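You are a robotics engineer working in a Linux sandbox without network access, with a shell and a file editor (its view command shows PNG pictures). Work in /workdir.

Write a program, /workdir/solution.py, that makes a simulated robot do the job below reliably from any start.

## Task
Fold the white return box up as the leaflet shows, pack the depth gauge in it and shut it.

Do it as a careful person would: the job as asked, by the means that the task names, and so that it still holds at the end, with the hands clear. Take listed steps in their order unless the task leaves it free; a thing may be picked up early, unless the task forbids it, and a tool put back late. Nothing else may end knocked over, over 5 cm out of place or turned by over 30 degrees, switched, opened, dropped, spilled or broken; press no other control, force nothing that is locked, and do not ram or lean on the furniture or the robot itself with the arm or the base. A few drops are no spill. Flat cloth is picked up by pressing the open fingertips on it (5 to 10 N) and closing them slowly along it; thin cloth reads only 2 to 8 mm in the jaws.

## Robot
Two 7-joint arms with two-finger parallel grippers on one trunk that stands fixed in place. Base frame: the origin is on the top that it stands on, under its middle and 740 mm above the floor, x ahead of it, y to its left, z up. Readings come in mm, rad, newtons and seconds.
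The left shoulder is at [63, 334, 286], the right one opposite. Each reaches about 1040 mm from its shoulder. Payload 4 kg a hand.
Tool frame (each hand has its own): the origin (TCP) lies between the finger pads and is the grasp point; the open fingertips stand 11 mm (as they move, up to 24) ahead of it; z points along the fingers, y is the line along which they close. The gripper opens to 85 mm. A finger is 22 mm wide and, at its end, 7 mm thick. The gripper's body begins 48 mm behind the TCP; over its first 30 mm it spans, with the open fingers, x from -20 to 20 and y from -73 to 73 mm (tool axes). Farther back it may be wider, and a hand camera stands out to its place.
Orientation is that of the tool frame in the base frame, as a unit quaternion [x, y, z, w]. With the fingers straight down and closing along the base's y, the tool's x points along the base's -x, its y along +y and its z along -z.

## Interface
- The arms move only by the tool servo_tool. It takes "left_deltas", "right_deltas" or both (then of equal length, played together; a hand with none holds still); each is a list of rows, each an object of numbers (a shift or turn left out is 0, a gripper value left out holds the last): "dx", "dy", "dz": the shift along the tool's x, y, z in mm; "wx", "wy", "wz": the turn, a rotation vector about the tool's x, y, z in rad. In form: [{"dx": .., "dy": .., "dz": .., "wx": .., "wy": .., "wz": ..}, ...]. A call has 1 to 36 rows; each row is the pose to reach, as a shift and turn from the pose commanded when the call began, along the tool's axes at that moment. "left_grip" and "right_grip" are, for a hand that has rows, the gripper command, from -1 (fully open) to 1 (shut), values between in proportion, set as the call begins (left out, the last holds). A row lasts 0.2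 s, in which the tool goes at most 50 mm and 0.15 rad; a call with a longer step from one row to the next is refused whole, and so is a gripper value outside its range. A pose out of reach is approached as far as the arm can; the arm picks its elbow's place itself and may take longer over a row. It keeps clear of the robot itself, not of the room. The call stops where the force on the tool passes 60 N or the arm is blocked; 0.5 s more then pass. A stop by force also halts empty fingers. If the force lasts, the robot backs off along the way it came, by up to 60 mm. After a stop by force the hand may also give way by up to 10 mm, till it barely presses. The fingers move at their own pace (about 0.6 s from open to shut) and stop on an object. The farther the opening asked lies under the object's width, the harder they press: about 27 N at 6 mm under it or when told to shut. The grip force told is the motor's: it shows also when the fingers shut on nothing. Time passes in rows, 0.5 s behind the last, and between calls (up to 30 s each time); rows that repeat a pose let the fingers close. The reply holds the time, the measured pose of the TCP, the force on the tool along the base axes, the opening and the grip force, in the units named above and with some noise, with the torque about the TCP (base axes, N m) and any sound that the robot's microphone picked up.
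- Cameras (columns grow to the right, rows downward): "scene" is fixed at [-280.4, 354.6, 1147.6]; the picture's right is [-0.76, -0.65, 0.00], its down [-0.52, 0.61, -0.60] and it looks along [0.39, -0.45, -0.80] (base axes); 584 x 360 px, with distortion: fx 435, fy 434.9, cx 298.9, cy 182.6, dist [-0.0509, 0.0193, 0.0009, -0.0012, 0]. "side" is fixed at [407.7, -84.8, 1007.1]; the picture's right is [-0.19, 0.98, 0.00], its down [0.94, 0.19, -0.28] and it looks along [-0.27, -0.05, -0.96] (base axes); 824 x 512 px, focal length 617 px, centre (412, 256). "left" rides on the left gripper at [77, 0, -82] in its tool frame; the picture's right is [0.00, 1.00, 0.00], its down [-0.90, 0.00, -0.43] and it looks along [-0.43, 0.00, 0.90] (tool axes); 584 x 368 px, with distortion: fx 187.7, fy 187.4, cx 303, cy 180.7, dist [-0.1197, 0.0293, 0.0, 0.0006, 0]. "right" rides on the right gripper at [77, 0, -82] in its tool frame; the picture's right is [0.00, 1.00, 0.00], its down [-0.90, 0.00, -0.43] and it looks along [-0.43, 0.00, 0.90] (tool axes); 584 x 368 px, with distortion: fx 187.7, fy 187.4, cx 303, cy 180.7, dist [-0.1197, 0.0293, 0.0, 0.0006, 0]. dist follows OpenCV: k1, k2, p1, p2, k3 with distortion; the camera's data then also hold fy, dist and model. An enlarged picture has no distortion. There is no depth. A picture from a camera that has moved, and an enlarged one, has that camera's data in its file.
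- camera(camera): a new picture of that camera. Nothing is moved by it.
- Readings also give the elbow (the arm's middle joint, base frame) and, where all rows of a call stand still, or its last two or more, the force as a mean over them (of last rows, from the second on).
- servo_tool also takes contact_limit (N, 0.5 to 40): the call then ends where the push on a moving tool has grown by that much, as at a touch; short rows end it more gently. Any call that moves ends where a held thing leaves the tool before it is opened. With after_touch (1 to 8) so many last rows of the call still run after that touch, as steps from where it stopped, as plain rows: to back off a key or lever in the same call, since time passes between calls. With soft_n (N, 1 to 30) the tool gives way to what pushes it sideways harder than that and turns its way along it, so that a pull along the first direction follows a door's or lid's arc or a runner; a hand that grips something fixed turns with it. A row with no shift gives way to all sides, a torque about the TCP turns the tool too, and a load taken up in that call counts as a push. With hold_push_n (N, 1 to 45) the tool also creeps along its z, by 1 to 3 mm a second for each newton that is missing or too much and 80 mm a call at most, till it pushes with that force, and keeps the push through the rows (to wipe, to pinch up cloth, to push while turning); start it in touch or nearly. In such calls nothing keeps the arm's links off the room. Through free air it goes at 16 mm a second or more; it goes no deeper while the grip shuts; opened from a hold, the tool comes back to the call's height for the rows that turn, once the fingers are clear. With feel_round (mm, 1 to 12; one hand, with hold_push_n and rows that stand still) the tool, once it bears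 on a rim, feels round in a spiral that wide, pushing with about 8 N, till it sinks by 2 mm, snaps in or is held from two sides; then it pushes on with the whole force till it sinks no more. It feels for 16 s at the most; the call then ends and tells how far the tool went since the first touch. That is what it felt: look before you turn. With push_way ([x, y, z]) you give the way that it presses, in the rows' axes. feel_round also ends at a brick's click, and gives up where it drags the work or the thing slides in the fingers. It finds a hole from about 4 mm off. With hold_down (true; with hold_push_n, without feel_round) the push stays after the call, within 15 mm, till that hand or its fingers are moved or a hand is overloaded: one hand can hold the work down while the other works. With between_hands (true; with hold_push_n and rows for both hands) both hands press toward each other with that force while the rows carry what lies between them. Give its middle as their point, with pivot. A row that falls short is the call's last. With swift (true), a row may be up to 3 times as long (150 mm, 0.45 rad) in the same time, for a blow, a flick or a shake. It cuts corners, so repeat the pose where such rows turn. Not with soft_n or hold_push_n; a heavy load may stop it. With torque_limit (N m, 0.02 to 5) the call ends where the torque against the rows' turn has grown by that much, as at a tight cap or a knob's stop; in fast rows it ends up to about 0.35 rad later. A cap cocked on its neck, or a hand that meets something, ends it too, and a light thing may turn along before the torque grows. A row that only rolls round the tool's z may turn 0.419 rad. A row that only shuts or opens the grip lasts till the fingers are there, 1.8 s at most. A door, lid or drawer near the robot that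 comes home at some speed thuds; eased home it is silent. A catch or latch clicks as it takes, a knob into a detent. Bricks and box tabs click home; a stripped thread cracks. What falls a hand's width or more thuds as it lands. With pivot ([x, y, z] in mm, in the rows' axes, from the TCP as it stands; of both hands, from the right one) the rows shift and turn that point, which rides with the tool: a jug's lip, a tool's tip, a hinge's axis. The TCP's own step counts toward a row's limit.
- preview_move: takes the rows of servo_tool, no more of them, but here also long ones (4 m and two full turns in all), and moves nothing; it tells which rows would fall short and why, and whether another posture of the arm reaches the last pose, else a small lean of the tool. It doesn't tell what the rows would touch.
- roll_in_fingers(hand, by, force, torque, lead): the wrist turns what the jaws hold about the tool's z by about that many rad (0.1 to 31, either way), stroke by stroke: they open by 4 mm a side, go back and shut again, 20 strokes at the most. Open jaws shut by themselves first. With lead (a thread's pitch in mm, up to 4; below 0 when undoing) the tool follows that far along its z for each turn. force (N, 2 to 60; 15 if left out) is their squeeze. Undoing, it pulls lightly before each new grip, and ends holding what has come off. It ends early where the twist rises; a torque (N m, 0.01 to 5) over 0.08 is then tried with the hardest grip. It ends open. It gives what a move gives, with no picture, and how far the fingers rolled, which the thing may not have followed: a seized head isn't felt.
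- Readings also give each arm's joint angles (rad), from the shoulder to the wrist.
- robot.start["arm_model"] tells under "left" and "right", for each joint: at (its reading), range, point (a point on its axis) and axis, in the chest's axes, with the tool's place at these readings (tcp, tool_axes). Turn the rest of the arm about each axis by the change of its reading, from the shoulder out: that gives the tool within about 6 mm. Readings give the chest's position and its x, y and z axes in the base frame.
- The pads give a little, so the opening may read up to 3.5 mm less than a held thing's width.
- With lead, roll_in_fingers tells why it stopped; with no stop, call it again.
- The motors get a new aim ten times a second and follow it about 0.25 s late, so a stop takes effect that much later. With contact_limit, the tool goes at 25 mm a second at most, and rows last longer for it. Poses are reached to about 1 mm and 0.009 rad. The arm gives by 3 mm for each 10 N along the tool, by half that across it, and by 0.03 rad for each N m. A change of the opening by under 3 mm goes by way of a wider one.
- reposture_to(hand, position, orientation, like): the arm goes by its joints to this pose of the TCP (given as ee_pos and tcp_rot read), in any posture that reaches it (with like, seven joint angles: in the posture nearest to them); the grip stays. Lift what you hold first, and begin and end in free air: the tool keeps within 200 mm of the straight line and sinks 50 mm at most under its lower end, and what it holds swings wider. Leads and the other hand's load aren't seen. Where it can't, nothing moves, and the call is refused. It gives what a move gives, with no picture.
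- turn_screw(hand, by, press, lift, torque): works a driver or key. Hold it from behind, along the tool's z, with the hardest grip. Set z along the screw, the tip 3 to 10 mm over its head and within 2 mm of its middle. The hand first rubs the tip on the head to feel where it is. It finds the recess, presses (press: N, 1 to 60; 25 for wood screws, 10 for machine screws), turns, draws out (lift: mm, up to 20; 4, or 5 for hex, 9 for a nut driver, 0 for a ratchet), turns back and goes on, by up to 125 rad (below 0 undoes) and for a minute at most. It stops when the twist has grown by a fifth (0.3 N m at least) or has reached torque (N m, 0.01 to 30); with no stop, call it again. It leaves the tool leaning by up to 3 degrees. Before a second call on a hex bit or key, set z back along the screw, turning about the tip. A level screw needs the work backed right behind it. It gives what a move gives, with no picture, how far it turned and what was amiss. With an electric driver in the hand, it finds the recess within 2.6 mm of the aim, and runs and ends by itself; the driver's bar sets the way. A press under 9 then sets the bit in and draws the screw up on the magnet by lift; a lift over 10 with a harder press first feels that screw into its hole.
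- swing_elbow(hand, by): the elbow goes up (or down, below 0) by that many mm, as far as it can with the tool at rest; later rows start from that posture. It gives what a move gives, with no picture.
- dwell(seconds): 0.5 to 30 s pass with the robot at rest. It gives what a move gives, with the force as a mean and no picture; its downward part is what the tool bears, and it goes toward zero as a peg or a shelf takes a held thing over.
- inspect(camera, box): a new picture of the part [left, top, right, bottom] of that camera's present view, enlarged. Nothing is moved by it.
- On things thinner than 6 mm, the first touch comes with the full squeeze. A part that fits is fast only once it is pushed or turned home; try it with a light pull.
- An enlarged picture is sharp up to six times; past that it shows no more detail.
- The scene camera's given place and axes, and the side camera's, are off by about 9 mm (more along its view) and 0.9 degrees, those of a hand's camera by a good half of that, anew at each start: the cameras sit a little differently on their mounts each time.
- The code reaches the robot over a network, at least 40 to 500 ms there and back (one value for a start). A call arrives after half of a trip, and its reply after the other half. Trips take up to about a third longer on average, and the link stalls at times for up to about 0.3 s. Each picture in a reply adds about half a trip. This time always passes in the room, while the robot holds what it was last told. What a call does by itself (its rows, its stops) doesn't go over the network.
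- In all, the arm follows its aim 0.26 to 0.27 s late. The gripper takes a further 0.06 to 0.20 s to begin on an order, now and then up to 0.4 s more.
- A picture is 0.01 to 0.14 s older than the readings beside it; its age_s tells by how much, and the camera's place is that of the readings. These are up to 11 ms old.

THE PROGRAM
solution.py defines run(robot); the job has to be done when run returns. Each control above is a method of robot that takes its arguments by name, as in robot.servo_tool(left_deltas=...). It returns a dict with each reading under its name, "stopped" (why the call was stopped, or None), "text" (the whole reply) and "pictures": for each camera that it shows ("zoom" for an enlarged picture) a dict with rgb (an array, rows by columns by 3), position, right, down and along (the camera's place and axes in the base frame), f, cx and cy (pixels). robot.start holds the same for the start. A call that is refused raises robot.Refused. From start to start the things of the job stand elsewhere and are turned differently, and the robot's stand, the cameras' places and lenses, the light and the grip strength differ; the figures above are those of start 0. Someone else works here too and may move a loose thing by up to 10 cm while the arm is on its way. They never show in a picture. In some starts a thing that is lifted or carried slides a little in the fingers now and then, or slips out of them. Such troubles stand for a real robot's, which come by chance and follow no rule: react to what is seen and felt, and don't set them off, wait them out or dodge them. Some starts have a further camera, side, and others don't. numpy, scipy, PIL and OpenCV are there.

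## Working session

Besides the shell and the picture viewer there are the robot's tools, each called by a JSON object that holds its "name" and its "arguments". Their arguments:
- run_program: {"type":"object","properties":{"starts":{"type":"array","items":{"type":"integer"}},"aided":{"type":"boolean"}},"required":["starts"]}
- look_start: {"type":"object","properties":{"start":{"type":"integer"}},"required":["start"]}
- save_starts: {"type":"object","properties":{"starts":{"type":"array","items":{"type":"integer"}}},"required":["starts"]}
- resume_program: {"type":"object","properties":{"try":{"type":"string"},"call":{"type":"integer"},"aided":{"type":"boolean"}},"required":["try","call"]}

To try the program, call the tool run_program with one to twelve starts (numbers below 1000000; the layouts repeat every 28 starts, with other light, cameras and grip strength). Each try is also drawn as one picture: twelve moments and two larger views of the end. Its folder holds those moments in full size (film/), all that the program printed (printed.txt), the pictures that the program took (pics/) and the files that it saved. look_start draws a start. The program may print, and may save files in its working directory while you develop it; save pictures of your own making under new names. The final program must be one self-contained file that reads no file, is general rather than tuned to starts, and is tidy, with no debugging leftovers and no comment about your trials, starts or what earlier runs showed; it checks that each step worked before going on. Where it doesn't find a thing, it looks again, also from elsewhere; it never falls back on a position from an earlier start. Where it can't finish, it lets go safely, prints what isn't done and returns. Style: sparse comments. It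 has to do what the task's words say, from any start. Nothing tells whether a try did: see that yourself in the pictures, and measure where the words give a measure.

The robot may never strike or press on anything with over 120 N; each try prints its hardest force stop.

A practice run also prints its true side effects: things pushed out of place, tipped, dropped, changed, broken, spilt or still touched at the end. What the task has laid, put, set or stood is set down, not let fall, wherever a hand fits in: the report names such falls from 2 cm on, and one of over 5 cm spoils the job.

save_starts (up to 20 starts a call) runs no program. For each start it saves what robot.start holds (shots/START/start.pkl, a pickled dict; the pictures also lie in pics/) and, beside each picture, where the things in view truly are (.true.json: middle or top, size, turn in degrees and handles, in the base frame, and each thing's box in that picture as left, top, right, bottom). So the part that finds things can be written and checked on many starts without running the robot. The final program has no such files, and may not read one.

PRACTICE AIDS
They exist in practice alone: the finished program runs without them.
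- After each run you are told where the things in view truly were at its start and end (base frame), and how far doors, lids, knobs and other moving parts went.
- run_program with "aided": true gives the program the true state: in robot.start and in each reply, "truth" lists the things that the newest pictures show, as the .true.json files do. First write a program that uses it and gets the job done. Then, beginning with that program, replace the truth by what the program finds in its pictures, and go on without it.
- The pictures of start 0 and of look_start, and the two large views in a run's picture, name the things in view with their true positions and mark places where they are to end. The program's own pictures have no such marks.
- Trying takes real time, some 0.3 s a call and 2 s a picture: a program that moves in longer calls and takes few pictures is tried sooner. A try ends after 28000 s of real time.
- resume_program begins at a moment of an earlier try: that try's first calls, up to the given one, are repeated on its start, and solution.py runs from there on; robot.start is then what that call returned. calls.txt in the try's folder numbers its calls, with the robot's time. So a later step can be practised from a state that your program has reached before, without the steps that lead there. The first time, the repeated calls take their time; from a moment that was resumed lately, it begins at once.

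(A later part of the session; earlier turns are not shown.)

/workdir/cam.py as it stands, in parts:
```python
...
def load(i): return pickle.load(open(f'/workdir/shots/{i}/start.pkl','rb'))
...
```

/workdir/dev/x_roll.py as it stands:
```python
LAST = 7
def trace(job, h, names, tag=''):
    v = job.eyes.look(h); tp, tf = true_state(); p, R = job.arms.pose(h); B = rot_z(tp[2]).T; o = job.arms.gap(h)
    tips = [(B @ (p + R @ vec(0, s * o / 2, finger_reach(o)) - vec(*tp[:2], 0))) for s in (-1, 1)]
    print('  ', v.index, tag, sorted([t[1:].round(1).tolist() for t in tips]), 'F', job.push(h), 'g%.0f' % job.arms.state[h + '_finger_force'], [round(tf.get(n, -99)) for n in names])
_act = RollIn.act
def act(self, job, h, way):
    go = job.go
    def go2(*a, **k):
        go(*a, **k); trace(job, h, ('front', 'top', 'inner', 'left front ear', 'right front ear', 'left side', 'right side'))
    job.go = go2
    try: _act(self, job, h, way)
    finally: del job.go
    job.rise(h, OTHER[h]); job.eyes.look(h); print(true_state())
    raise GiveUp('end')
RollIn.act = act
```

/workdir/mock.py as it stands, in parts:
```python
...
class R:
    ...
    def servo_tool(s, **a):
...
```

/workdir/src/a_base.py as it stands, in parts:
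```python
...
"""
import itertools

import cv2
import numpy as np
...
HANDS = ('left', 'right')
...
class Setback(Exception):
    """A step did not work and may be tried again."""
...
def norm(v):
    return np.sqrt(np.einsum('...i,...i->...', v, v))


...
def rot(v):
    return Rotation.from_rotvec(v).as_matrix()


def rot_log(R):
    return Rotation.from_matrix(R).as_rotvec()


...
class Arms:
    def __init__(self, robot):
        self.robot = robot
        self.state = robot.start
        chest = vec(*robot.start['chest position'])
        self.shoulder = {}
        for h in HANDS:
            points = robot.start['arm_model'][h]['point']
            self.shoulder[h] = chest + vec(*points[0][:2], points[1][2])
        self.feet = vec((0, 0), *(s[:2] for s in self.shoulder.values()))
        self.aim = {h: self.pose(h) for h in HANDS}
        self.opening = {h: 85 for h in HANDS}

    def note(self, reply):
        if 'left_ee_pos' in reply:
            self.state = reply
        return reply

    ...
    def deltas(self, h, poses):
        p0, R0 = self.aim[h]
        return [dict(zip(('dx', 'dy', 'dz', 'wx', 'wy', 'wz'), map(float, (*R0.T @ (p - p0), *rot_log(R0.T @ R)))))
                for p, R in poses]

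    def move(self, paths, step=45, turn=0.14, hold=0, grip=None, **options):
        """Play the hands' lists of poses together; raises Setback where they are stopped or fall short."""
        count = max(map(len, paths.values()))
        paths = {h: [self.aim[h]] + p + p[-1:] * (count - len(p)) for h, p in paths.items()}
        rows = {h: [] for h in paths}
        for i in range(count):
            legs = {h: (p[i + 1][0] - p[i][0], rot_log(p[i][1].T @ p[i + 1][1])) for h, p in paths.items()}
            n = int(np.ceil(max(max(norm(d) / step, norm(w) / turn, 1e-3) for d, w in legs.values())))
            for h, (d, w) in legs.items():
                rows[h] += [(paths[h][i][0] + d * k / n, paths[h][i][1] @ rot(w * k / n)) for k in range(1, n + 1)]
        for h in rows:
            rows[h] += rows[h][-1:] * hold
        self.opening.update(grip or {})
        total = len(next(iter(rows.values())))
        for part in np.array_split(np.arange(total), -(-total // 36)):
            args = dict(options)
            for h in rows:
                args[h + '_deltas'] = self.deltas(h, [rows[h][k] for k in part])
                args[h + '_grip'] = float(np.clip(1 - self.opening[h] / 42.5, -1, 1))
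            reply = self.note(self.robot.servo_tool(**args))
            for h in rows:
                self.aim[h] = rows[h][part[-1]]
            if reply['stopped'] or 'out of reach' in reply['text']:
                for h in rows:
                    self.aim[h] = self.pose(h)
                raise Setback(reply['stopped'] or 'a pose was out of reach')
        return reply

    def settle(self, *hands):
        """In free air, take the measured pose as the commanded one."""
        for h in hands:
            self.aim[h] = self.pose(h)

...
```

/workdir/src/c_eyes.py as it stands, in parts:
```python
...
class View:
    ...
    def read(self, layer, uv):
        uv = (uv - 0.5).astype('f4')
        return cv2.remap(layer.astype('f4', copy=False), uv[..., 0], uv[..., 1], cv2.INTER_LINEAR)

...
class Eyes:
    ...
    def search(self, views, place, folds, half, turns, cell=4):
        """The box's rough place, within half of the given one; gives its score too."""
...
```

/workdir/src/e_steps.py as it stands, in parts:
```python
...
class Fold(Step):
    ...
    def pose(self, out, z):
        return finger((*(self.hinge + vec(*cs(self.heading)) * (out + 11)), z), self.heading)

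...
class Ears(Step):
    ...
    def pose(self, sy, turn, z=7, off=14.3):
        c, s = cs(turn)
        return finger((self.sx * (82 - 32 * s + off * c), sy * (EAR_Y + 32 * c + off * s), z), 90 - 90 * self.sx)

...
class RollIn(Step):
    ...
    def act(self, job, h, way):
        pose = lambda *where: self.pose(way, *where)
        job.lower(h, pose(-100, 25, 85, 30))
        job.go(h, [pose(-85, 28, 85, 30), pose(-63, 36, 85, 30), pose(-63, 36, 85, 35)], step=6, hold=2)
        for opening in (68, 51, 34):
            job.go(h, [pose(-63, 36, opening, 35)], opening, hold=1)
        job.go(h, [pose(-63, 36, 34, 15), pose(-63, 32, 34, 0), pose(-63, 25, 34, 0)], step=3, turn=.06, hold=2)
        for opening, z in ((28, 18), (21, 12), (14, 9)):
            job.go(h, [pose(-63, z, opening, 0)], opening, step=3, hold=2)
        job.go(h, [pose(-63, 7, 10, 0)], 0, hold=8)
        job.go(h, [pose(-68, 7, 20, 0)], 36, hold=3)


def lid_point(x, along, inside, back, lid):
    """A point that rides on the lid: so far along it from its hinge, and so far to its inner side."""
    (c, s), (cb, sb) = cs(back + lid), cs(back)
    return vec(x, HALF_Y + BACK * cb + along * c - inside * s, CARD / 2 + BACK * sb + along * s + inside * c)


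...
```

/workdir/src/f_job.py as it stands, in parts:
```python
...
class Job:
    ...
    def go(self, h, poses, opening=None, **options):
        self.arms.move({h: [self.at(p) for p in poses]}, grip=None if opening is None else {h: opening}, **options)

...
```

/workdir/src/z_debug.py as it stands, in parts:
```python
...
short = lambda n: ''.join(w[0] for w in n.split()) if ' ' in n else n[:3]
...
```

{"name": "resume_program", "arguments": {"try": "051_start20", "call": 175, "aided": true}}

```text
start 20: the program ran to its end; ended at 740 s after 156 calls; force stops 0; side effects: none; picture: runs/056_start20/film.png
truly, at the start (base frame, mm): white return box middle [494.0, 324.0, 2.0], turned 138.0 degrees; depth gauge middle [735.0, 380.0, 10.0], turned 127.0 degrees; white return box inside top [492.0, 323.0, 3.0], turned 138.0 degrees; leaflet middle [299.0, 518.0, 133.0], turned 27.0 degrees; white return box right front ear middle [474.0, 453.0, 2.0], turned to -0.0 degrees (shut 90.0, open 0.0); white return box lid flap middle [340.0, 154.0, 2.0], turned to 0.0 degrees (shut 90.0, open 0.0); white return box left lid wing middle [455.0, 144.0, 2.0], turned to 0.0 degrees (shut 90.0, open 0.0); white return box right side middle [418.0, 392.0, 2.0], turned to 0.0 degrees (shut 90.0, open 0.0); white return box lid middle [388.0, 207.0, 2.0], turned to -0.0 degrees (shut 90.0, open 0.0); white return box wall top middle [563.0, 401.0, 2.0], turned to -0.0 degrees (shut 90.0, open 0.0); white return box right back ear middle [365.0, 332.0, 2.0], turned to 0.0 degrees (shut 90.0, open 0.0); white return box front wall middle [548.0, 384.0, 2.0], turned to -0.0 degrees (shut 90.0, open 0.0); white return box inner wall middle [578.0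, 418.0, 2.0], turned to 0.0 degrees (shut 90.0, open 0.0); white return box left back ear middle [515.0, 197.0, 2.0], turned to 0.0 degrees (shut 90.0, open 0.0); white return box back wall middle [439.0, 264.0, 2.0], turned to -0.0 degrees (shut 90.0, open 0.0); white return box right lid wing middle [319.0, 266.0, 2.0], turned to 0.0 degrees (shut 90.0, open 0.0)
truly, at the end (base frame, mm): white return box middle [407.0, 178.0, 2.0], turned 107.0 degrees; depth gauge middle [735.0, 380.0, 10.0], turned 127.0 degrees; white return box inside top [405.0, 178.0, 3.0], turned 107.0 degrees; white return box inner wall middle [468.0, 197.0, 45.0], turned to 33.1 degrees (shut 90.0, open 0.0); white return box wall top middle [487.0, 203.0, 35.0], turned to 73.1 degrees (shut 90.0, open 0.0); white return box front wall middle [477.0, 200.0, 17.0], turned to 52.1 degrees (shut 90.0, open 0.0); white return box right front ear middle [448.0, 255.0, 25.0], turned to 81.0 degrees (shut 90.0, open 0.0); white return box left front ear middle [484.0, 137.0, 25.0], turned to 82.7 degrees (shut 90.0, open 0.0); white return box left back ear middle [366.0, 98.0, 25.0], turned to 76.8 degrees (shut 90.0, open 0.0); white return box right back ear middle [329.0, 220.0, 24.0], turned to 80.7 degrees (shut 90.0, open 0.0); white return box back wall middle [329.0, 154.0, 2.0], turned to 0.1 degrees (shut 90.0, open 0.0); white return box left side middle [432.0, 97.0, 21.0], turned to 79.2 degrees (shut 90.0, open 0.0); white return box right side middle [382.0, 259.0, 21.0], turned to 80.0 degrees (shut 90.0, open 0.0); white return box lid middle [257.0, 132.0, 2.0], turned to -0.1 degrees (shut 90.0, open 0.0); white return box left lid wing middle [282.0, 44.0, 2.0], turned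 to 0.2 degrees (shut 90.0, open 0.0); white return box right lid wing middle [227.0, 218.0, 2.0], turned to 0.1 degrees (shut 90.0, open 0.0)
truly, parts that move: white return box right front ear turns from 90 (shut) to 0 (open) degrees: -0 at the start, -0 to 101.1 on the way, 81 at the end; white return box lid flap turns from 90 (shut) to 0 (open) degrees: 0 at the start, 0 to 0 on the way, 0 at the end; white return box left lid wing turns from 90 (shut) to 0 (open) degrees: 0 at the start, 0 to 0.2 on the way, 0.2 at the end; white return box right side turns from 90 (shut) to 0 (open) degrees: 0 at the start, 0 to 90.5 on the way, 80 at the end; white return box lid turns from 90 (shut) to 0 (open) degrees: -0 at the start, -0.2 to 0.1 on the way, -0.1 at the end; white return box wall top turns from 90 (shut) to 0 (open) degrees: -0 at the start, -0 to 98.6 on the way, 73.1 at the end; white return box right back ear turns from 90 (shut) to 0 (open) degrees: 0 at the start, 0 to 80.9 on the way, 80.7 at the end; white return box front wall turns from 90 (shut) to 0 (open) degrees: -0 at the start, -0 to 90.7 on the way, 52.1 at the end
3, 80, 79, 79]
   49  [[-65.9, 36.3], [3.9, 85.2]] F [ 0.1 -3.3 -0.3] g1 [84, 61, 24, 97, 98, 79, 79]
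   50  [[-65.6, 37.1], [-9.3, 76.6]] F [-1.8 -2.6 -1. ] g1 [85, 58, 24, 95, 96, 79, 79]
   51  [[-65.0, 36.0], [-23.2, 65.4]] F [ 0.7 -2.2  0.9] g1 [86, 57, 24, 94, 96, 80, 79]
   52  [[-64.7, 36.0], [-36.0, 56.1]] F [ 0.6 -3.1 -0.3] g1 [86, 57, 24, 93, 95, 80, 79]
   53  [[-64.3, 24.8], [-29.3, 25.0]] F [ 0.3 -1.1  2.4] g0 [88, 87, 37, 92, 92, 88, 88]
   stopped stopped in row 5 (left hand): the held thing left the tool; the commanded pose is now the measured one [array([1. , 0.6, 2.4]), array([-1.9, -3.4, 22.4])]
inner wall: stopped in row 5 (left hand): the held thing left the tool; the commanded pose is now the measured one
   look 12   err [-0.6  0.7  0.4] {inn: (55, 27), top: (67, 74), fro: (53, 52)} 
INNER WALL t=678 at [406. 178. 107.] l0 room 30
   look 13   err [-1.   1.   0.4] {inn: (55, 27)} 
   look 14 near  err [0.4 1.2 0.4] {inn: (55, 27)} 
   60  [[-101.0, 53.8], [-27.8, 96.5]] F [-0.1  0.3  0.5] g0 [52, 74, 27, 83, 80, 79, 79]
   61  [[-101.1, 24.9], [-27.6, 67.2]] F [ 0.3 -0.1 -0.3] g0 [52, 74, 27, 83, 80, 79, 79]
   62  [[-63.9, 36.9], [5.8, 85.2]] F [ 0.4 -3.  -0.7] g0 [86, 59, 25, 100, 101, 79, 79]
   63  [[-64.1, 36.2], [-7.7, 75.8]] F [-0.6 -2.7 -1.2] g2 [88, 58, 25, 99, 100, 80, 79]
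   64  [[-63.7, 36.3], [-21.9, 65.6]] F [ 0.4 -1.2 -0.1] g2 [88, 57, 25, 96, 96, 80, 80]
   65  [[-64.8, 36.2], [-36.1, 56.2]] F [ 1.5 -2.5 -0.5] g1 [87, 58, 25, 94, 94, 80, 80]
   66  [[-64.1, 27.8], [-30.6, 27.8]] F [ 0.4 -1.3  6. ] g2 [87, 79, 43, 91, 91, 87, 87]
   67  [[-63.6, 20.7], [-35.6, 20.7]] F [-0.2 -1.8  3.6] g1 [89, 94, 42, 92, 92, 90, 90]
   68  [[-63.4, 15.3], [-41.5, 15.3]] F [ 0.2 -1.1  5.3] g2 [90, 98, 54, 90, 92, 90, 90]
   69  [[-64.0, 14.4], [-43.8, 14.6]] F [ 1.7  3.8 12.2] g21 [88, 97, 60, 89, 92, 90, 90]
   70  [[-63.2, 14.4], [-43.0, 14.7]] F [ 2.1  5.8 15.1] g28 [88, 95, 62, 89, 92, 90, 90]
   71  [[-74.1, 8.9], [-37.0, 9.2]] F [-1.7  1.7  1.1] g1 [88, 97, 55, 89, 92, 90, 90]
(array([407., 178., 107.]), {'inner': 33.1, 'top': 73.1, 'right back ear': 80.7, 'left back ear': 76.8, 'front': 52.1, 'left front ear': 82.7, 'right front ear': 92.1, 'back': 0.1, 'left side': 79.2, 'right side': 80.0, 'lid': -0.1, 'right wing': 0.1, 'left wing': 0.2, 'flap': 0.0})
Stopped: end. Not done: inner wall, crease of the left wing, crease of the right wing, crease of the flap, lid off the table, back wall, depth gauge, lid shut.
real 730 cpu 53
```

```bash
cd /workdir && head -48 runs/056_start20/printed.txt | cut -c1-170
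```

```text
INNER WALL t=471 at [402. 170. 107.] l0 room 30
   look 1   err [-0.9  1.6  0. ] {} 
   7  [[-101.5, 52.7], [-27.7, 95.6]] F [1.2 0.5 0.4] g0 [44, 63, 3, 83, 80, 77, 76]
   8  [[-100.8, 23.8], [-26.8, 66.3]] F [0.  0.  0.1] g0 [44, 63, 3, 83, 80, 77, 76]
   9  [[-65.4, 37.4], [4.8, 86.0]] F [-0.2 -2.7 -0.6] g0 [86, 60, 3, 98, 99, 77, 75]
   10  [[-65.9, 37.0], [-9.2, 76.5]] F [ 0.1 -2.2  1.1] g1 [85, 59, 3, 96, 98, 77, 76]
   11  [[-64.6, 37.0], [-22.4, 66.2]] F [-1.2 -2.2 -0.9] g1 [87, 57, 3, 97, 98, 78, 77]
   12  [[-64.4, 37.6], [-36.2, 57.1]] F [-0.1 -1.8  2. ] g2 [86, 61, 4, 95, 98, 80, 78]
   13  [[-65.3, 29.7], [-29.2, 29.6]] F [ 1.7 -0.4 12.8] g1 [90, 97, 18, 93, 94, 90, 90]
   stopped stopped in row 5 (left hand): the held thing left the tool; the commanded pose is now the measured one [array([-0.1,  1.8, 12.8]), array([-2.4, -4. , 22.7])]
inner wall: stopped in row 5 (left hand): the held thing left the tool; the commanded pose is now the measured one
   look 3   err [-0.9  1.   0.2] {inn: (57, 14), top: (56, 74), fro: (52, 52)} 
INNER WALL t=520 at [402. 172. 107.] l0 room 30
   look 4   err [-1.   1.3  0.1] {inn: (56, 14), top: (55, 74)} 
   look 5 near  err [0.3 1.2 0.1] {inn: (56, 14), top: (55, 74)} 
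   20  [[-98.9, 55.4], [-25.4, 98.3]] F [-0.6 -0.6 -0.5] g0 [51, 74, 14, 83, 80, 79, 79]
   21  [[-100.8, 25.5], [-27.2, 68.3]] F [ 0.1 -0.2 -0.5] g0 [51, 74, 14, 83, 80, 79, 79]
   22  [[-63.7, 36.0], [6.6, 84.0]] F [-0.9 -2.9 -0.2] g1 [86, 62, 13, 99, 101, 78, 77]
   23  [[-64.0, 35.4], [-7.3, 74.7]] F [-0.4 -2.2 -1.5] g1 [86, 60, 13, 98, 99, 79, 78]
   24  [[-63.5, 35.6], [-21.3, 64.6]] F [-0.5 -2.3 -0.4] g2 [87, 59, 13, 97, 99, 79, 78]
   25  [[-63.7, 35.6], [-35.1, 55.2]] F [ 1.  -2.3 -0.3] g1 [87, 58, 13, 94, 94, 80, 79]
   26  [[-62.5, 25.7], [-28.2, 25.7]] F [ 0.2 -0.5  2.7] g0 [90, 97, 22, 93, 94, 90, 90]
   stopped stopped in row 5 (left hand): the held thing left the tool; the commanded pose is now the measured one [array([0.4, 0.3, 2.7]), array([-2.4, -2.9, 22.9])]
inner wall: stopped in row 5 (left hand): the held thing left the tool; the commanded pose is now the measured one
   look 6   err [-0.8  0.9  0.3] {inn: (40, 16), top: (53, 74), fro: (53, 52)} 
INNER WALL t=572 at [404. 175. 107.] l0 room 30
   look 7   err [-1.8  0.9  0.4] {inn: (34, 16), top: (59, 74)} 
   look 8 near  err [0.1 1.3 0.3] {inn: (33, 16), top: (59, 74)} 
   33  [[-98.7, 54.4], [-24.7, 97.4]] F [-0.4 -0.1  0.5] g0 [52, 74, 16, 83, 80, 79, 79]
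   34  [[-100.2, 25.1], [-26.1, 67.9]] F [ 0.1 -0.3 -0.3] g0 [52, 74, 16, 83, 80, 79, 79]
   35  [[-65.4, 37.5], [4.9, 86.0]] F [-0.1 -2.6 -0.8] g0 [85, 61, 14, 97, 99, 79, 78]
   36  [[-64.4, 36.9], [-7.9, 76.1]] F [ 2.2 -1.6  0.3] g2 [87, 58, 14, 95, 98, 79, 79]
   37  [[-64.7, 36.3], [-22.7, 65.7]] F [-0.3 -2.1  1.2] g1 [86, 58, 14, 93, 93, 80, 79]
   38  [[-64.5, 36.2], [-36.3, 55.9]] F [-1.1 -2.7  0.6] g0 [86, 58, 14, 93, 93, 79, 79]
   39  [[-64.4, 26.4], [-30.0, 26.4]] F [-0.4 -1.4  3.3] g0 [88, 97, 24, 91, 91, 90, 90]
   40  [[-63.4, 19.6], [-34.6, 19.7]] F [-0.3  0.5  5.4] g1 [89, 98, 37, 90, 91, 90, 90]
   stopped stopped in row 5 (left hand): the held thing left the tool; the commanded pose is now the measured one [array([-0.4, -0.4,  5.4]), array([-1.3, -3.6, 23.9])]
inner wall: stopped in row 5 (left hand): the held thing left the tool; the commanded pose is now the measured one
   look 9   err [-0.4  1.3  0.4] {inn: (58, 25), top: (71, 74), fro: (54, 52)} 
INNER WALL t=626 at [406. 176. 107.] l0 room 30
   look 10   err [-1.2  1.4  0.3] {inn: (58, 25)} 
   look 11 near  err [0.1 1.4 0.3] {inn: (58, 25)} 
   47  [[-99.3, 56.1], [-25.8, 98.5]] F [-0.5  0.6 -0.1] g0 [52, 74, 25, 83, 80, 79, 79]
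   48  [[-99.8, 25.8], [-26.2, 67.8]] F [-0.1 -0.1 -0.4] g0 [52, 74, 25, 83, 80, 79, 79]
   49  [[-65.9, 36.3], [3.9, 85.2]] F [ 0.1 -3.3 -0.3] g1 [84, 61, 24, 97, 98, 79, 79]
   50  [[-65.6, 37.1], [-9.3, 76.6]] F [-1.8 -2.6 -1. ] g1 [85, 58, 24, 95, 96, 79, 79]
   51  [[-65.0, 36.0], [-23.2, 65.4]] F [ 0.7 -2.2  0.9] g1 [86, 57, 24, 94, 96, 80, 79]
   52  [[-64.7, 36.0], [-36.0, 56.1]] F [ 0.6 -3.1 -0.3] g1 [86, 57, 24, 93, 95, 80, 79]
```

```bash
cd /workdir && python3 - <<'E'
p='/workdir/src/e_steps.py'; s=open(p).read()
old=s[s.index("        for opening, z in ((28, 18)"):s.index("def lid_point")]
new='''        for opening, z in ((28, 19), (22, 17)):
            job.go(h, [pose(-63, z, opening, 0)], opening, step=3, hold=2)
        for opening, z in ((15, 18), (0, 18), (22, 7), (0, 7)):
            job.go(h, [pose(-63 if opening < 20 else -66, z, max(opening, 10), 0)], opening, step=3, hold=3 if opening else 6)
        job.go(h, [pose(-68, 7, 20, 0)], 36, hold=3)


'''
open(p,'w').write(s.replace(old,new))
p='/workdir/src/a_base.py'; s=open(p).read()
old=s[s.index("    def move(self, paths"):s.index("    def settle")]
new='''    def move(self, paths, step=45, turn=0.14, hold=0, grip=None, laden=False, **options):
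        """Play the hands' lists of poses together; raises Setback where they are stopped or fall short."""
        count = max(map(len, paths.values()))
        paths = {h: [self.aim[h]] + p + p[-1:] * (count - len(p)) for h, p in paths.items()}
        rows = {h: [] for h in paths}
        for i in range(count):
            legs = {h: (p[i + 1][0] - p[i][0], rot_log(p[i][1].T @ p[i + 1][1])) for h, p in paths.items()}
            n = int(np.ceil(max(max(norm(d) / step, norm(w) / turn, 1e-3) for d, w in legs.values())))
            for h, (d, w) in legs.items():
                rows[h] += [(paths[h][i][0] + d * k / n, paths[h][i][1] @ rot(w * k / n)) for k in range(1, n + 1)]
        for h in rows:
            rows[h] += rows[h][-1:] * hold
        self.opening.update(grip or {})
        total = len(next(iter(rows.values())))
        for part in np.array_split(np.arange(total), -(-total // 36)):
            args = dict(options)
            for h in rows:
                args[h + '_deltas'] = self.deltas(h, [rows[h][k] for k in part])
                args[h + '_grip'] = float(np.clip(1 - self.opening[h] / 42.5, -1, 1))
            reply = self.note(self.robot.servo_tool(**args))
            self.heard += reply.get('heard') or ''
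            self.aim.update({h: rows[h][part[-1]] for h in rows})
            if reply['stopped'] or 'out of reach' in reply['text']:
                self.settle(*rows)
                # Card that slips from between the fingers ends a call too.
                slipped = re.search(r'row (\\d+).*left the tool', reply['stopped'] or '')
                if laden or not slipped:
                    raise Setback(reply['stopped'] or 'a pose was out of reach')
                rest = min(part[0] + int(slipped[1]), total - 1)
                return self.move({h: rows[h][rest:] for h in rows}, step, turn, int(total - rest > 1), **options)

'''
s=s.replace(old,new).replace("import itertools\n","import itertools\nimport re\n").replace("        self.opening = {h: 85 for h in HANDS}\n","        self.opening = {h: 85 for h in HANDS}\n        self.heard = ''\n")
open(p,'w').write(s)
E
python3 - <<'E'
import pickle
M=pickle.load(open('/workdir/runs/055_start20/moves.pkl','rb'))
print([ (m['heard'],type(m['heard'])) for m in M if m.get('heard')], M[-1].keys()); print([m for m in M if 'left_mean force' in m][-1].keys())
E
sed -i 's/    finally: del job.go/    except Setback as e: print(e)\n    finally: del job.go/' dev/x_roll.py; python3 mkres.py 051_start20 6 dev/x_roll.py
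```

```text
[('click, click', <class 'str'>)] dict_keys(['stopped', 'taken', 'by'])
dict_keys(['stopped', 'time', 'left_ee_pos', 'left_tcp_rot', 'left_contact_force', 'left_mean force', 'left_moment', 'left_opening', 'left_finger_force', 'left_joint angles', 'left_elbow', 'right_ee_pos', 'right_tcp_rot', 'right_contact_force', 'right_mean force', 'right_moment', 'right_opening', 'right_finger_force', 'right_joint angles', 'right_elbow', "right joints allow a turn about the tool's z of", 'chest position', 'chest axes', 'by'])
resume 051_start20 call 175
```

{"name": "resume_program", "arguments": {"try": "051_start20", "call": 175, "aided": true}}

```text
start 20: the program ran to its end; ended at 539 s after 44 calls; force stops 0; side effects: return box front is still touched; return box inner is still touched; picture: runs/057_start20/film.png
truly, at the start (base frame, mm): white return box middle [494.0, 324.0, 2.0], turned 138.0 degrees; depth gauge middle [735.0, 380.0, 10.0], turned 127.0 degrees; white return box inside top [492.0, 323.0, 3.0], turned 138.0 degrees; leaflet middle [299.0, 518.0, 133.0], turned 27.0 degrees; white return box right front ear middle [474.0, 453.0, 2.0], turned to -0.0 degrees (shut 90.0, open 0.0); white return box lid flap middle [340.0, 154.0, 2.0], turned to 0.0 degrees (shut 90.0, open 0.0); white return box left lid wing middle [455.0, 144.0, 2.0], turned to 0.0 degrees (shut 90.0, open 0.0); white return box right side middle [418.0, 392.0, 2.0], turned to 0.0 degrees (shut 90.0, open 0.0); white return box lid middle [388.0, 207.0, 2.0], turned to -0.0 degrees (shut 90.0, open 0.0); white return box wall top middle [563.0, 401.0, 2.0], turned to -0.0 degrees (shut 90.0, open 0.0); white return box right back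 ear middle [365.0, 332.0, 2.0], turned to 0.0 degrees (shut 90.0, open 0.0); white return box front wall middle [548.0, 384.0, 2.0], turned to -0.0 degrees (shut 90.0, open 0.0); white return box inner wall middle [578.0, 418.0, 2.0], turned to 0.0 degrees (shut 90.0, open 0.0); white return box left back ear middle [515.0, 197.0, 2.0], turned to 0.0 degrees (shut 90.0, open 0.0); white return box back wall middle [439.0, 264.0, 2.0], turned to -0.0 degrees (shut 90.0, open 0.0); white return box right lid wing middle [319.0, 266.0, 2.0], turned to 0.0 degrees (shut 90.0, open 0.0)
truly, at the end (base frame, mm): white return box middle [416.0, 176.0, 116.0], turned 107.0 degrees; depth gauge middle [735.0, 380.0, 10.0], turned 127.0 degrees; white return box inside top [414.0, 175.0, 116.0], turned 107.0 degrees; white return box inner wall middle [453.0, 188.0, 198.0], turned to 72.4 degrees (shut 90.0, open 0.0); white return box wall top middle [472.0, 194.0, 198.0], turned to 51.8 degrees (shut 90.0, open 0.0); white return box front wall middle [466.0, 192.0, 178.0], turned to 17.8 degrees (shut 90.0, open 0.0); white return box right front ear middle [424.0, 244.0, 177.0], turned to 78.4 degrees (shut 90.0, open 0.0); white return box left front ear middle [460.0, 125.0, 178.0], turned to 77.8 degrees (shut 90.0, open 0.0); white return box right side middle [378.0, 254.0, 129.0], turned to 78.5 degrees (shut 90.0, open 0.0); white return box left side middle [428.0, 91.0, 130.0], turned to 79.0 degrees (shut 90.0, open 0.0); white return box left back ear middle [377.0, 97.0, 87.0], turned to 76.4 degrees (shut 90.0, open 0.0); white return box right back ear middle [340.0, 219.0, 87.0], turned to 80.4 degrees (shut 90.0, open 0.0); white return box back wall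 middle [361.0, 159.0, 59.0], turned to 4.0 degrees (shut 90.0, open 0.0); white return box lid middle [296.0, 138.0, 28.0], turned to 23.4 degrees (shut 90.0, open 0.0); white return box left lid wing middle [320.0, 50.0, 28.0], turned to 0.4 degrees (shut 90.0, open 0.0); white return box right lid wing middle [267.0, 225.0, 27.0], turned to 0.4 degrees (shut 90.0, open 0.0)
truly, parts that move: white return box right front ear turns from 90 (shut) to 0 (open) degrees: -0 at the start, -0 to 105.5 on the way, 78.4 at the end; white return box lid flap turns from 90 (shut) to 0 (open) degrees: 0 at the start, 0 to 6 on the way, 6 at the end; white return box left lid wing turns from 90 (shut) to 0 (open) degrees: 0 at the start, 0 to 0.4 on the way, 0.4 at the end; white return box right side turns from 90 (shut) to 0 (open) degrees: 0 at the start, 0 to 92 on the way, 78.5 at the end; white return box lid turns from 90 (shut) to 0 (open) degrees: -0 at the start, -0.2 to 48.2 on the way, 23.4 at the end; white return box wall top turns from 90 (shut) to 0 (open) degrees: -0 at the start, -0 to 98.6 on the way, 51.8 at the end; white return box right back ear turns from 90 (shut) to 0 (open) degrees: 0 at the start, 0 to 80.9 on the way, 80.4 at the end; white return box front wall turns from 90 (shut) to 0 (open) degrees: -0 at the start, -0 to 91.3 on the way, 17.8 at the end
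INNER WALL t=471 at [402. 170. 107.] l0 room 30
   look 1   err [-1.   1.6  0. ] {} 
   look 2 near  err [-0.4  1.8  0.2] {} 
   7  [[-99.3, 52.3], [-25.6, 95.2]] F [ 0.1 -0.3 -0.4] g0 [44, 63, 3, 82, 80, 77, 76]
   8  [[-99.1, 23.7], [-25.2, 66.3]] F [-0.1 -0.3 -0.3] g0 [44, 63, 3, 82, 80, 77, 76]
   9  [[-63.9, 37.1], [6.2, 85.9]] F [-0.3 -3.4 -0.4] g0 [86, 60, 3, 98, 100, 77, 75]
   10  [[-63.2, 36.0], [-7.0, 75.6]] F [ 0.2 -2.7 -0.8] g1 [88, 59, 3, 100, 102, 77, 76]
   11  [[-63.3, 36.8], [-21.3, 66.2]] F [-1.  -2.8 -1.5] g1 [87, 58, 3, 98, 100, 78, 76]
   12  [[-63.4, 36.8], [-35.3, 56.4]] F [-0.1 -2.2 -0.3] g2 [87, 62, 4, 99, 101, 79, 78]
   13  [[-63.1, 31.2], [-27.0, 31.3]] F [ 2.1  1.  13.7] g4 [91, 84, 26, 105, 106, 92, 92]
   stopped stopped in row 5 (left hand): the held thing left the tool; the commanded pose is now the measured one [array([-1.6,  1.7, 13.7]), array([-2.3, -4. , 22.5])]
   stopped stopped in row 2 (left hand): the held thing left the tool; the commanded pose is now the measured one [array([2.3, 1.3, 5.8]), array([-2.5, -3.8, 23.1])]
   14  [[-63.1, 20.8], [-34.7, 20.7]] F [ 0.5 -0.1  5.1] g0 [90, 99, 36, 90, 106, 90, 90]
   15  [[-63.3, 19.4], [-42.5, 19.3]] F [0.8 0.6 6.3] g5 [90, 99, 52, 90, 106, 90, 90]
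   16  [[-63.9, 19.1], [-45.1, 19.0]] F [-0.1  1.6  3.8] g14 [89, 98, 57, 90, 106, 90, 90]
   17  [[-63.4, 19.0], [-45.7, 19.2]] F [-0.5  1.5  3.8] g28 [88, 96, 61, 89, 106, 90, 90]
   18  [[-63.4, 9.4], [-40.2, 9.4]] F [-0.8  0.2  6.2] g3 [88, 98, 58, 89, 89, 90, 90]
   19  [[-63.2, 9.3], [-43.3, 9.5]] F [-0.9  1.3  6.1] g23 [88, 88, 74, 89, 89, 89, 89]
   20  [[-65.4, 7.4], [-29.4, 7.5]] F [-0.2  0.2  0.1] g0 [86, 86, 50, 89, 89, 89, 89]
(array([416., 176., 107.]), {'inner': 72.4, 'top': 51.8, 'right back ear': 80.4, 'left back ear': 76.4, 'front': 17.8, 'left front ear': 77.8, 'right front ear': 78.4, 'back': 4.0, 'left side': 79.0, 'right side': 78.5, 'lid': 23.5, 'right wing': 0.4, 'left wing': 0.4, 'flap': 6.0})
Stopped: end. Not done: inner wall, crease of the left wing, crease of the right wing, crease of the flap, lid off the table, back wall, depth gauge, lid shut.
real 202 cpu 10
```

```bash
cd /workdir && ls dev runs | head -120 | tr '\n' ' '; echo; sed -n 1,200p dev/lib0.py | grep -n "def fold" -A32 | head -90
```

```text
dev: d1.py d2.py e1.py e10.py e11.py e12.py e13.py e14.py e15.py e16.py e17.py e18.py e19.py e2.py e20.py e21.py e22.py e23.py e24.py e25.py e3.py e4.py e5.py e6.py e7.py e8.py e9.py lib0.py probe_hh.py x_roll.py  runs: 003_start6 003_start7 004_start8 005_start27 006_start27 007_start27 008_start27 009_start27 010_start27 011_start27 012_start27 013_start27 014_start27 015_start27 016_start27 017_start27 018_start27 019_start27 020_start27 021_start27 022_start27 023_start27 024_start27 025_start27 026_start27 027_start27 028_start27 029_start27 030_start27 031_start27 032_start27 033_start27 034_start27 035_start27 036_start27 037_start27 038_start27 039_start27 040_start27 041_start27 042_start27 043_start27 044_start27 045_start15 045_start2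 046_start1 047_start15 047_start3 047_start6 048_start0 048_start14 048_start15 048_start16 048_start19 048_start2 048_start20 048_start22 048_start24 048_start6 048_start7 048_start8 049_start27 050_start2 050_start20 050_start24 051_start2 051_start20 051_start24 053_start2 054_start2 054_start20 054_start24 055_start20 056_start20 057_start20 
143:    def fold(s, P, t, L, rise=0, m=None):
144-        c, n = cs(t); m = m or L * cs(11)[1]; k = min(1, (t - 45) / 45)
145-        if t <= 90: return P(L * c - 5 + 5 * k, 0.5 + L * n - m + rise * k)
146-        return P((L - m) * c + 1.5 * n - 1.5, 0.5 + rise + (L - m) * n - 1.5 * c)
147-    def carry(s, h, C, yaw, cam=1, X=0):
148-        R = s.R((cam, 0))
149-        s.transit(h, s.T((X, -58, 60), R), grip={h: 36})
150-        s.go(h, s.T((X, -58, 14), R), hold=1)
151-        s.go(h, s.T((X, -58, 14), R), hold=3, grip={h: 0})
152-        C0 = s.C[:2].copy(); y0 = np.degrees(np.arctan2(s.B[1, 0], s.B[0, 0])); path = []; yaw = y0 + (yaw - y0 + 180) % 360 - 180
153-        for t in np.linspace(0, 1, 12)[1:]:
154-            s.set(C0 + (A(*C) - C0) * t, y0 + (yaw - y0) * t); path.append(s.T((X, -58, 14), s.R((cam, 0))))
155-        s.go(h, path, step=20, rstep=.1, hold=2, tag='carry')
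156-    def letgo(s, h):
157-        p, R = s.b.cmd[h]
158-        s.go(h, (p, R), hold=2, grip={h: 36}); s.go(h, (p + A(0, 0, 70), R))
159-    def ear(s, h, sx, sy, R, top=152, r=32, z=7):
160-        def P(psi, z=z, off=14.3):
161-            c, n = cs(psi)
162-            return s.T((sx * (82 - r * n + off * c), sy * (58.2 + r * c + off * n), z), R)
163-        s.transit(h, P(-50, off=17), z=90)
164-        s.go(h, [P(t) for t in np.linspace(-40, top, 14)], hold=8)
165-        s.go(h, [P(t) for t in np.linspace(top - 15, 55, 6)] + [P(55, 60)])
166-def reach(w): return 24.1 - 55 * (1 - np.sqrt(1 - ((w / 2 - 5) / 57.15) ** 2))
```

```bash
cd /workdir && cat > mv.py <<'E'
import pickle,sys,numpy as np
np.set_printoptions(precision=1,suppress=True,linewidth=200)
M=pickle.load(open(f'runs/{sys.argv[1]}/moves.pkl','rb')); a,b=int(sys.argv[2]),int(sys.argv[3])
for i,m in enumerate(M):
    if a<=i+1<=b and 'time' in m and 'left_ee_pos' in m:
        print(i+1,'%.0f'%m['time'],'/'.join(m['by'][-3:]),*[f"| {np.array(m[h+'_ee_pos'])} o{m[h+'_opening']:.0f} F{np.array(m.get(h+'_mean force',m[h+'_contact_force'])).round()} e{np.array(m[h+'_elbow']).round()}" for h in ('left','right')],(m['stopped'] or '')[:70])
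E
grep -h -i "side" runs/01[0-8]_start27/printed.txt | cut -c1-220 | head -30
```

```text
    {'left side(old)': 73.0, 'left back ear(old)': -3.5, 'left front ear(old)': 144.2} [296.0, -20.0, 1.0] 89.0 0
    {'left side(old)': 71.8, 'left back ear(old)': -3.4, 'left front ear(old)': 75.5} [296.0, -21.0, 1.0] 89.0 0
    {'left side(old)': 74.2, 'left back ear(old)': 145.0, 'left front ear(old)': 75.5} [296.0, -21.0, 1.0] 89.0 0
    {'left side(old)': 72.1, 'left back ear(old)': 75.3, 'left front ear(old)': 75.5} [296.0, -21.0, 1.0] 89.0 0
    {'left side(old)': 72.1, 'left back ear(old)': 75.3, 'left front ear(old)': 75.4} [296.0, -19.0, 2.0] 89.0 0
    {'left side(old)': 72.1, 'left back ear(old)': 75.3, 'left front ear(old)': 75.4} [296.0, -19.0, 2.0] 89.0 0
    {'left side(old)': 72.1, 'left back ear(old)': 75.3, 'left front ear(old)': 75.4} [296.0, -19.0, 2.0] 89.0 0
    {'left side(old)': 72.1, 'left back ear(old)': 75.3, 'left front ear(old)': 75.4} [296.0, -19.0, 2.0] 89.0 0
    {'left side(old)': 72.1, 'left back ear(old)': 75.2, 'left front ear(old)': 75.4} [296.0, -18.0, 1.0] 89.0 0
    {'left side(old)': 72.1, 'left back ear(old)': 75.2, 'left front ear(old)': 75.4} [296.0, -18.0, 1.0] 89.0 0
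```

```bash
cd /workdir && for r in 016 017 018 019 020 021 022; do echo "== $r"; grep -v "^$" runs/${r}_start27/printed.txt | cut -c1-240 | grep -i -E "side|inner" | tail -8; done 2>&1 | head -70; cat dev/e9.py | head -50
```

```text
== 016
== 017
== 018
== 019
== 020
== 021
== 022
def run(robot):
    b = Bot(robot); j = Job(b, (294, -17), 88.6)
    h = 'left'; R = j.R((0, -1))
    def see(): j.see('scene', (0, -50, 20), 330)
    L = 42.5
    P = j.lift(h, A(0, -100.5), (0, -1), L, R, n=13, upto=45)
    see()
    def fold(t, L, rise):
        c, n = cs(t); m = L * cs(11)[1]; k = min(1, (t - 45) / 45)
        if t <= 90: return P(L * c - 5 + 5 * k, 0.5 + L * n - m + rise * k)
        return P((L - m) * c + 1.5 * n - 1.5, 0.5 + rise + (L - m) * n - 1.5 * c)
    j.go(h, [fold(t, L, 6) for t in range(50, 91, 10)], step=6, hold=2, tag='push'); see()
    j.go(h, [fold(t, L, 6) for t in range(100, 131, 10)], step=6, hold=2, tag='push'); see()
    j.go(h, [fold(t, L, 6) for t in range(140, 151, 10)], step=6, hold=2, tag='push'); see()
    b.take(robot.dwell(seconds=3))
    j.go(h, [fold(t, L, 6) for t in range(140, 49, -15)], hold=2); see()
    L = 40.5
    P = j.lift(h, A(0, -61.5), (0, -1), L, R, upto=45)
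    see()
    j.go(h, [fold(t, L, 0) for t in range(50, 91, 10)], step=6, hold=2, tag='push'); see()
    b.take(robot.dwell(seconds=3))
    j.go(h, [fold(t, L, 0) for t in range(80, 44, -10)] + [P(45, 30)], hold=2); see()
```

```bash
cd /workdir && for r in 019 020 021 022 023 024 025 026 027 028; do echo "== $r $(wc -l < runs/${r}_start27/printed.txt)"; done | tr '\n' ' '; echo; cut -c1-230 runs/022_start27/printed.txt | tail -32; cat dev/e10.py dev/e11.py
```

```text
== 019 14 == 020 24 == 021 13 == 022 29 == 023 21 == 024 31 == 025 24 == 026 31 == 027 34 == 028 5 
198.6 35.9
sq26    t=200.0 | l err[-1.6 -0.6 -1.9] 0.4d F[-1.3 -3.5  0. ] o28.5  
5.4 {"left joints allow a turn about the tool's z of": [6.283, -0.873]}    fw=88 iw=52 lbe=82 lfe=89 ls=91 rbe=82 rfe=89 rs=91 wt=98 [294.0, -15.0, 1.0] 89.0 0
sq18    t=201.6 | l err[-2.4  0.7 -2.2] 0.8d F[-3.4 -1.9  0.8] o23.8  
14.4 {"left joints allow a turn about the tool's z of": [6.283, -0.873]}    fw=88 iw=61 lbe=82 lfe=89 ls=90 rbe=82 rfe=89 rs=90 wt=96 [294.0, -15.0, 1.0] 89.0 0
sq10    t=203.6 | l err[-4.2  0.9 -1.8] 1.4d F[-5.4 -0.6  2. ] o20.7  
23.2 {"left joints allow a turn about the tool's z of": [6.283, -0.873]}    fw=88 iw=78 lbe=82 lfe=89 ls=90 rbe=82 rfe=89 rs=90 wt=85 [294.0, -15.0, 1.0] 89.0 0
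open    t=205.1 | l err[-0.2  1.6 -3.3] 0.4d F[-1.7  0.3 -0.6] o36.8  
0.9 {"left joints allow a turn about the tool's z of": [6.283, -0.873]}    fw=86 iw=48 lbe=82 lfe=89 ls=90 rbe=82 rfe=89 rs=90 wt=87 [294.0, -15.0, 1.0] 89.0 0
shut    t=207.5 | l err[ 1.9  1.9 -2.4] 0.5d F[ 1.9 -0.2  1.2] o9.4  
26.9 {"left joints allow a turn about the tool's z of": [6.283, -0.873]}    fw=90 iw=107 lbe=82 lfe=90 ls=88 rbe=82 rfe=90 rs=90 wt=73 [296.0, -14.0, 1.0] 89.0 0
: [247.6, -13.8, 28.1]
right_tcp_rot: [0.006, 0.991, 0.003, 0.136]
right_contact_force: [-0.2, -0.8, 30.0]
right_mean force: [-0.13, -0.73, 29.28]
right_moment: [-0.01, 0.14, 0.0]
right_opening: 0.0
right_finger_force: 16.8
right_joint angles: [0.738, 0.77, -0.721, 2.22, -1.777, -0.756, -2.546]
right_elbow: [278.2, -141.0, 591.3]
left joints allow a turn about the tool's z of: [6.283, -0.873]
chest position: [0.0, 0.1, 285.7]
chest axes: [[1.0, 0.0, 0.0002], [0.0, 1.0, 0.0], [-0.0002, 0.0, 1.0]]
down    t=209.0 | l err[0.  0.9 4.4] 0.3d F[-1.5  1.4 13.9] o9.4  
26.6 {"left joints allow a turn about the tool's z of": [6.283, -0.873]}    fw=90 iw=106 lbe=82 lfe=90 ls=88 rbe=82 rfe=90 rs=90 wt=75 [296.0, -14.0, 1.0] 89.0 0
open    t=210.5 | l err[-0.1  1.7 -2.7] 0.2d F[-0.1 -0.2  0. ] o36.5  
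0.0 {"left joints allow a turn about the tool's z of": [6.283, -0.873], 'heard': 'click, click'}    fw=89 iw=96 lbe=82 lfe=90 ls=88 rbe=82 rfe=90 rs=90 wt=83 [296.0, -14.0, 1.0] 89.0 0
open    t=212.2 | l err[-2.   2.5 -3.6] 0.2d F[-0.2  0.5  0.4] o36.5  
0.0 {"left joints allow a turn about the tool's z of": [6.283, -1.222]}    fw=89 iw=96 lbe=82 lfe=90 ls=88 rbe=82 rfe=90 rs=90 wt=83 [296.0, -14.0, 1.0] 89.0 0
def run(robot):
    b = Bot(robot); j = Job(b, (293, -16), 88.6)
    h = 'left'; R = j.R((0, -1))
    def see(): j.see('scene', (0, -50, 20), 260)
    P = lambda r, z: j.T((0, -61.5 - r - 11, z), R)
    j.go(h, [P(80, 30), P(60, -30), P(30, -30)] + [P(33 * cs(t)[0] if t < 30 else 41 * cs(t)[0] - 1, 33 * cs(t)[1] - 2) for t in range(-20, 91, 10)], hold=2, tag='wall'); see()
    b.take(robot.dwell(seconds=3))
    j.go(h, [P(40, 30), P(60, 60)], hold=1); see()
    def D(y, z, w, a):
        R = j.R((1, 0), (0, -a)); c, n = cs(a)
        return tip(j.W(0, y + c * w / 2, z + n * w / 2), R, (0, 0, reach(w)))
    j.transit(h, D(-100, 25, 85, 30), grip={h: 85}, z=130)
    j.go(h, [D(-85, 28, 85, 30), D(-63, 36, 85, 30)], step=6, hold=2, tag='wall'); see()
    j.go(h, [D(-63, 36, 85, 35)], hold=1)
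    for w in (68, 51, 34): j.go(h, D(-63, 36, w, 35), grip={h: w}, hold=1)
    see()
    j.go(h, D(-63, 36, 34, 15), rstep=.06, hold=2, tag='a15'); see()
    j.go(h, D(-63, 32, 34, 0), rstep=.06, hold=2, tag='a0'); see()
    for z in (22, 12, 6): j.go(h, D(-63, z, 34, 0), step=3, hold=2, tag='z%d' % z); see()
    for w in (26, 18, 10, 0):
        j.go(h, D(-63, 6, max(w, 10), 0), grip={h: w}, hold=3, tag='sq%d' % w); print(b.last['left_finger_force'], end=''); see()
def run(robot):
    b = Bot(robot); j = Job(b, (295, -14), 89)
    h = 'left'
    def see(): j.see('scene', (0, -50, 20), 220)
    base = set(robot.start)
    def say(): print(b.last['left_finger_force'], {k: v for k, v in b.last.items() if k not in base and 'mean' not in k}, end='')
    def D(y, z, w, a):
        R = j.R((1, 0), (0, -a)); c, n = cs(a)
        return tip(j.W(0, y + c * w / 2, z + n * w / 2), R, (0, 0, reach(w)))
    print(robot.start['time'], robot.start['left_opening'])
    for w in (26, 18, 10):
        j.go(h, D(-63, 6, max(w, 10), 0), grip={h: w}, hold=3, tag='sq%d' % w); say(); see()
    j.go(h, D(-63, 6, 30, 0), grip={h: 36}, hold=3, tag='open'); say(); see()
    j.go(h, D(-63, 6, 10, 0), grip={h: 0}, hold=8, tag='shut'); say(); see()
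    print(b.last['text'][-500:])
    j.go(h, D(-63, -1, 10, 0), hold=3, tag='down'); say(); see()
    j.go(h, D(-68, 6, 20, 0), hold=3, grip={h: 36}, tag='open'); say(); see()
    j.go(h, D(-68, 80, 20, 0), hold=3, tag='open'); say(); see()
```

```bash
cd /workdir && python3 - <<'E'
p='/workdir/src/e_steps.py'; s=open(p).read()
old=s[s.index("        job.go(h, [pose(-63, 36, 34, 15)"):s.index("def lid_point")]
new='''        # Leaning inward, the pinch lifts the tabs over the floor instead of wedging them into it.
        low = lambda z, opening: pose(-63 - 0.21 * (41 - z), z, opening, -12)
        job.go(h, [pose(-63, 36, 34, 15), pose(-63, 34, 34, 0), low(31, 34)], step=3, turn=.06, hold=2)
        for opening, z in ((31, 25), (27, 18)):
            job.go(h, [low(z, opening)], opening, step=3, hold=2)
        job.go(h, [low(19, 16)], 0, hold=6)
        job.go(h, [pose(-74, 22, 60, -6)], 60, hold=3)


'''
open(p,'w').write(s.replace(old,new))
E
python3 mkres.py 051_start20 6 dev/x_roll.py
```

```text
resume 051_start20 call 175
```

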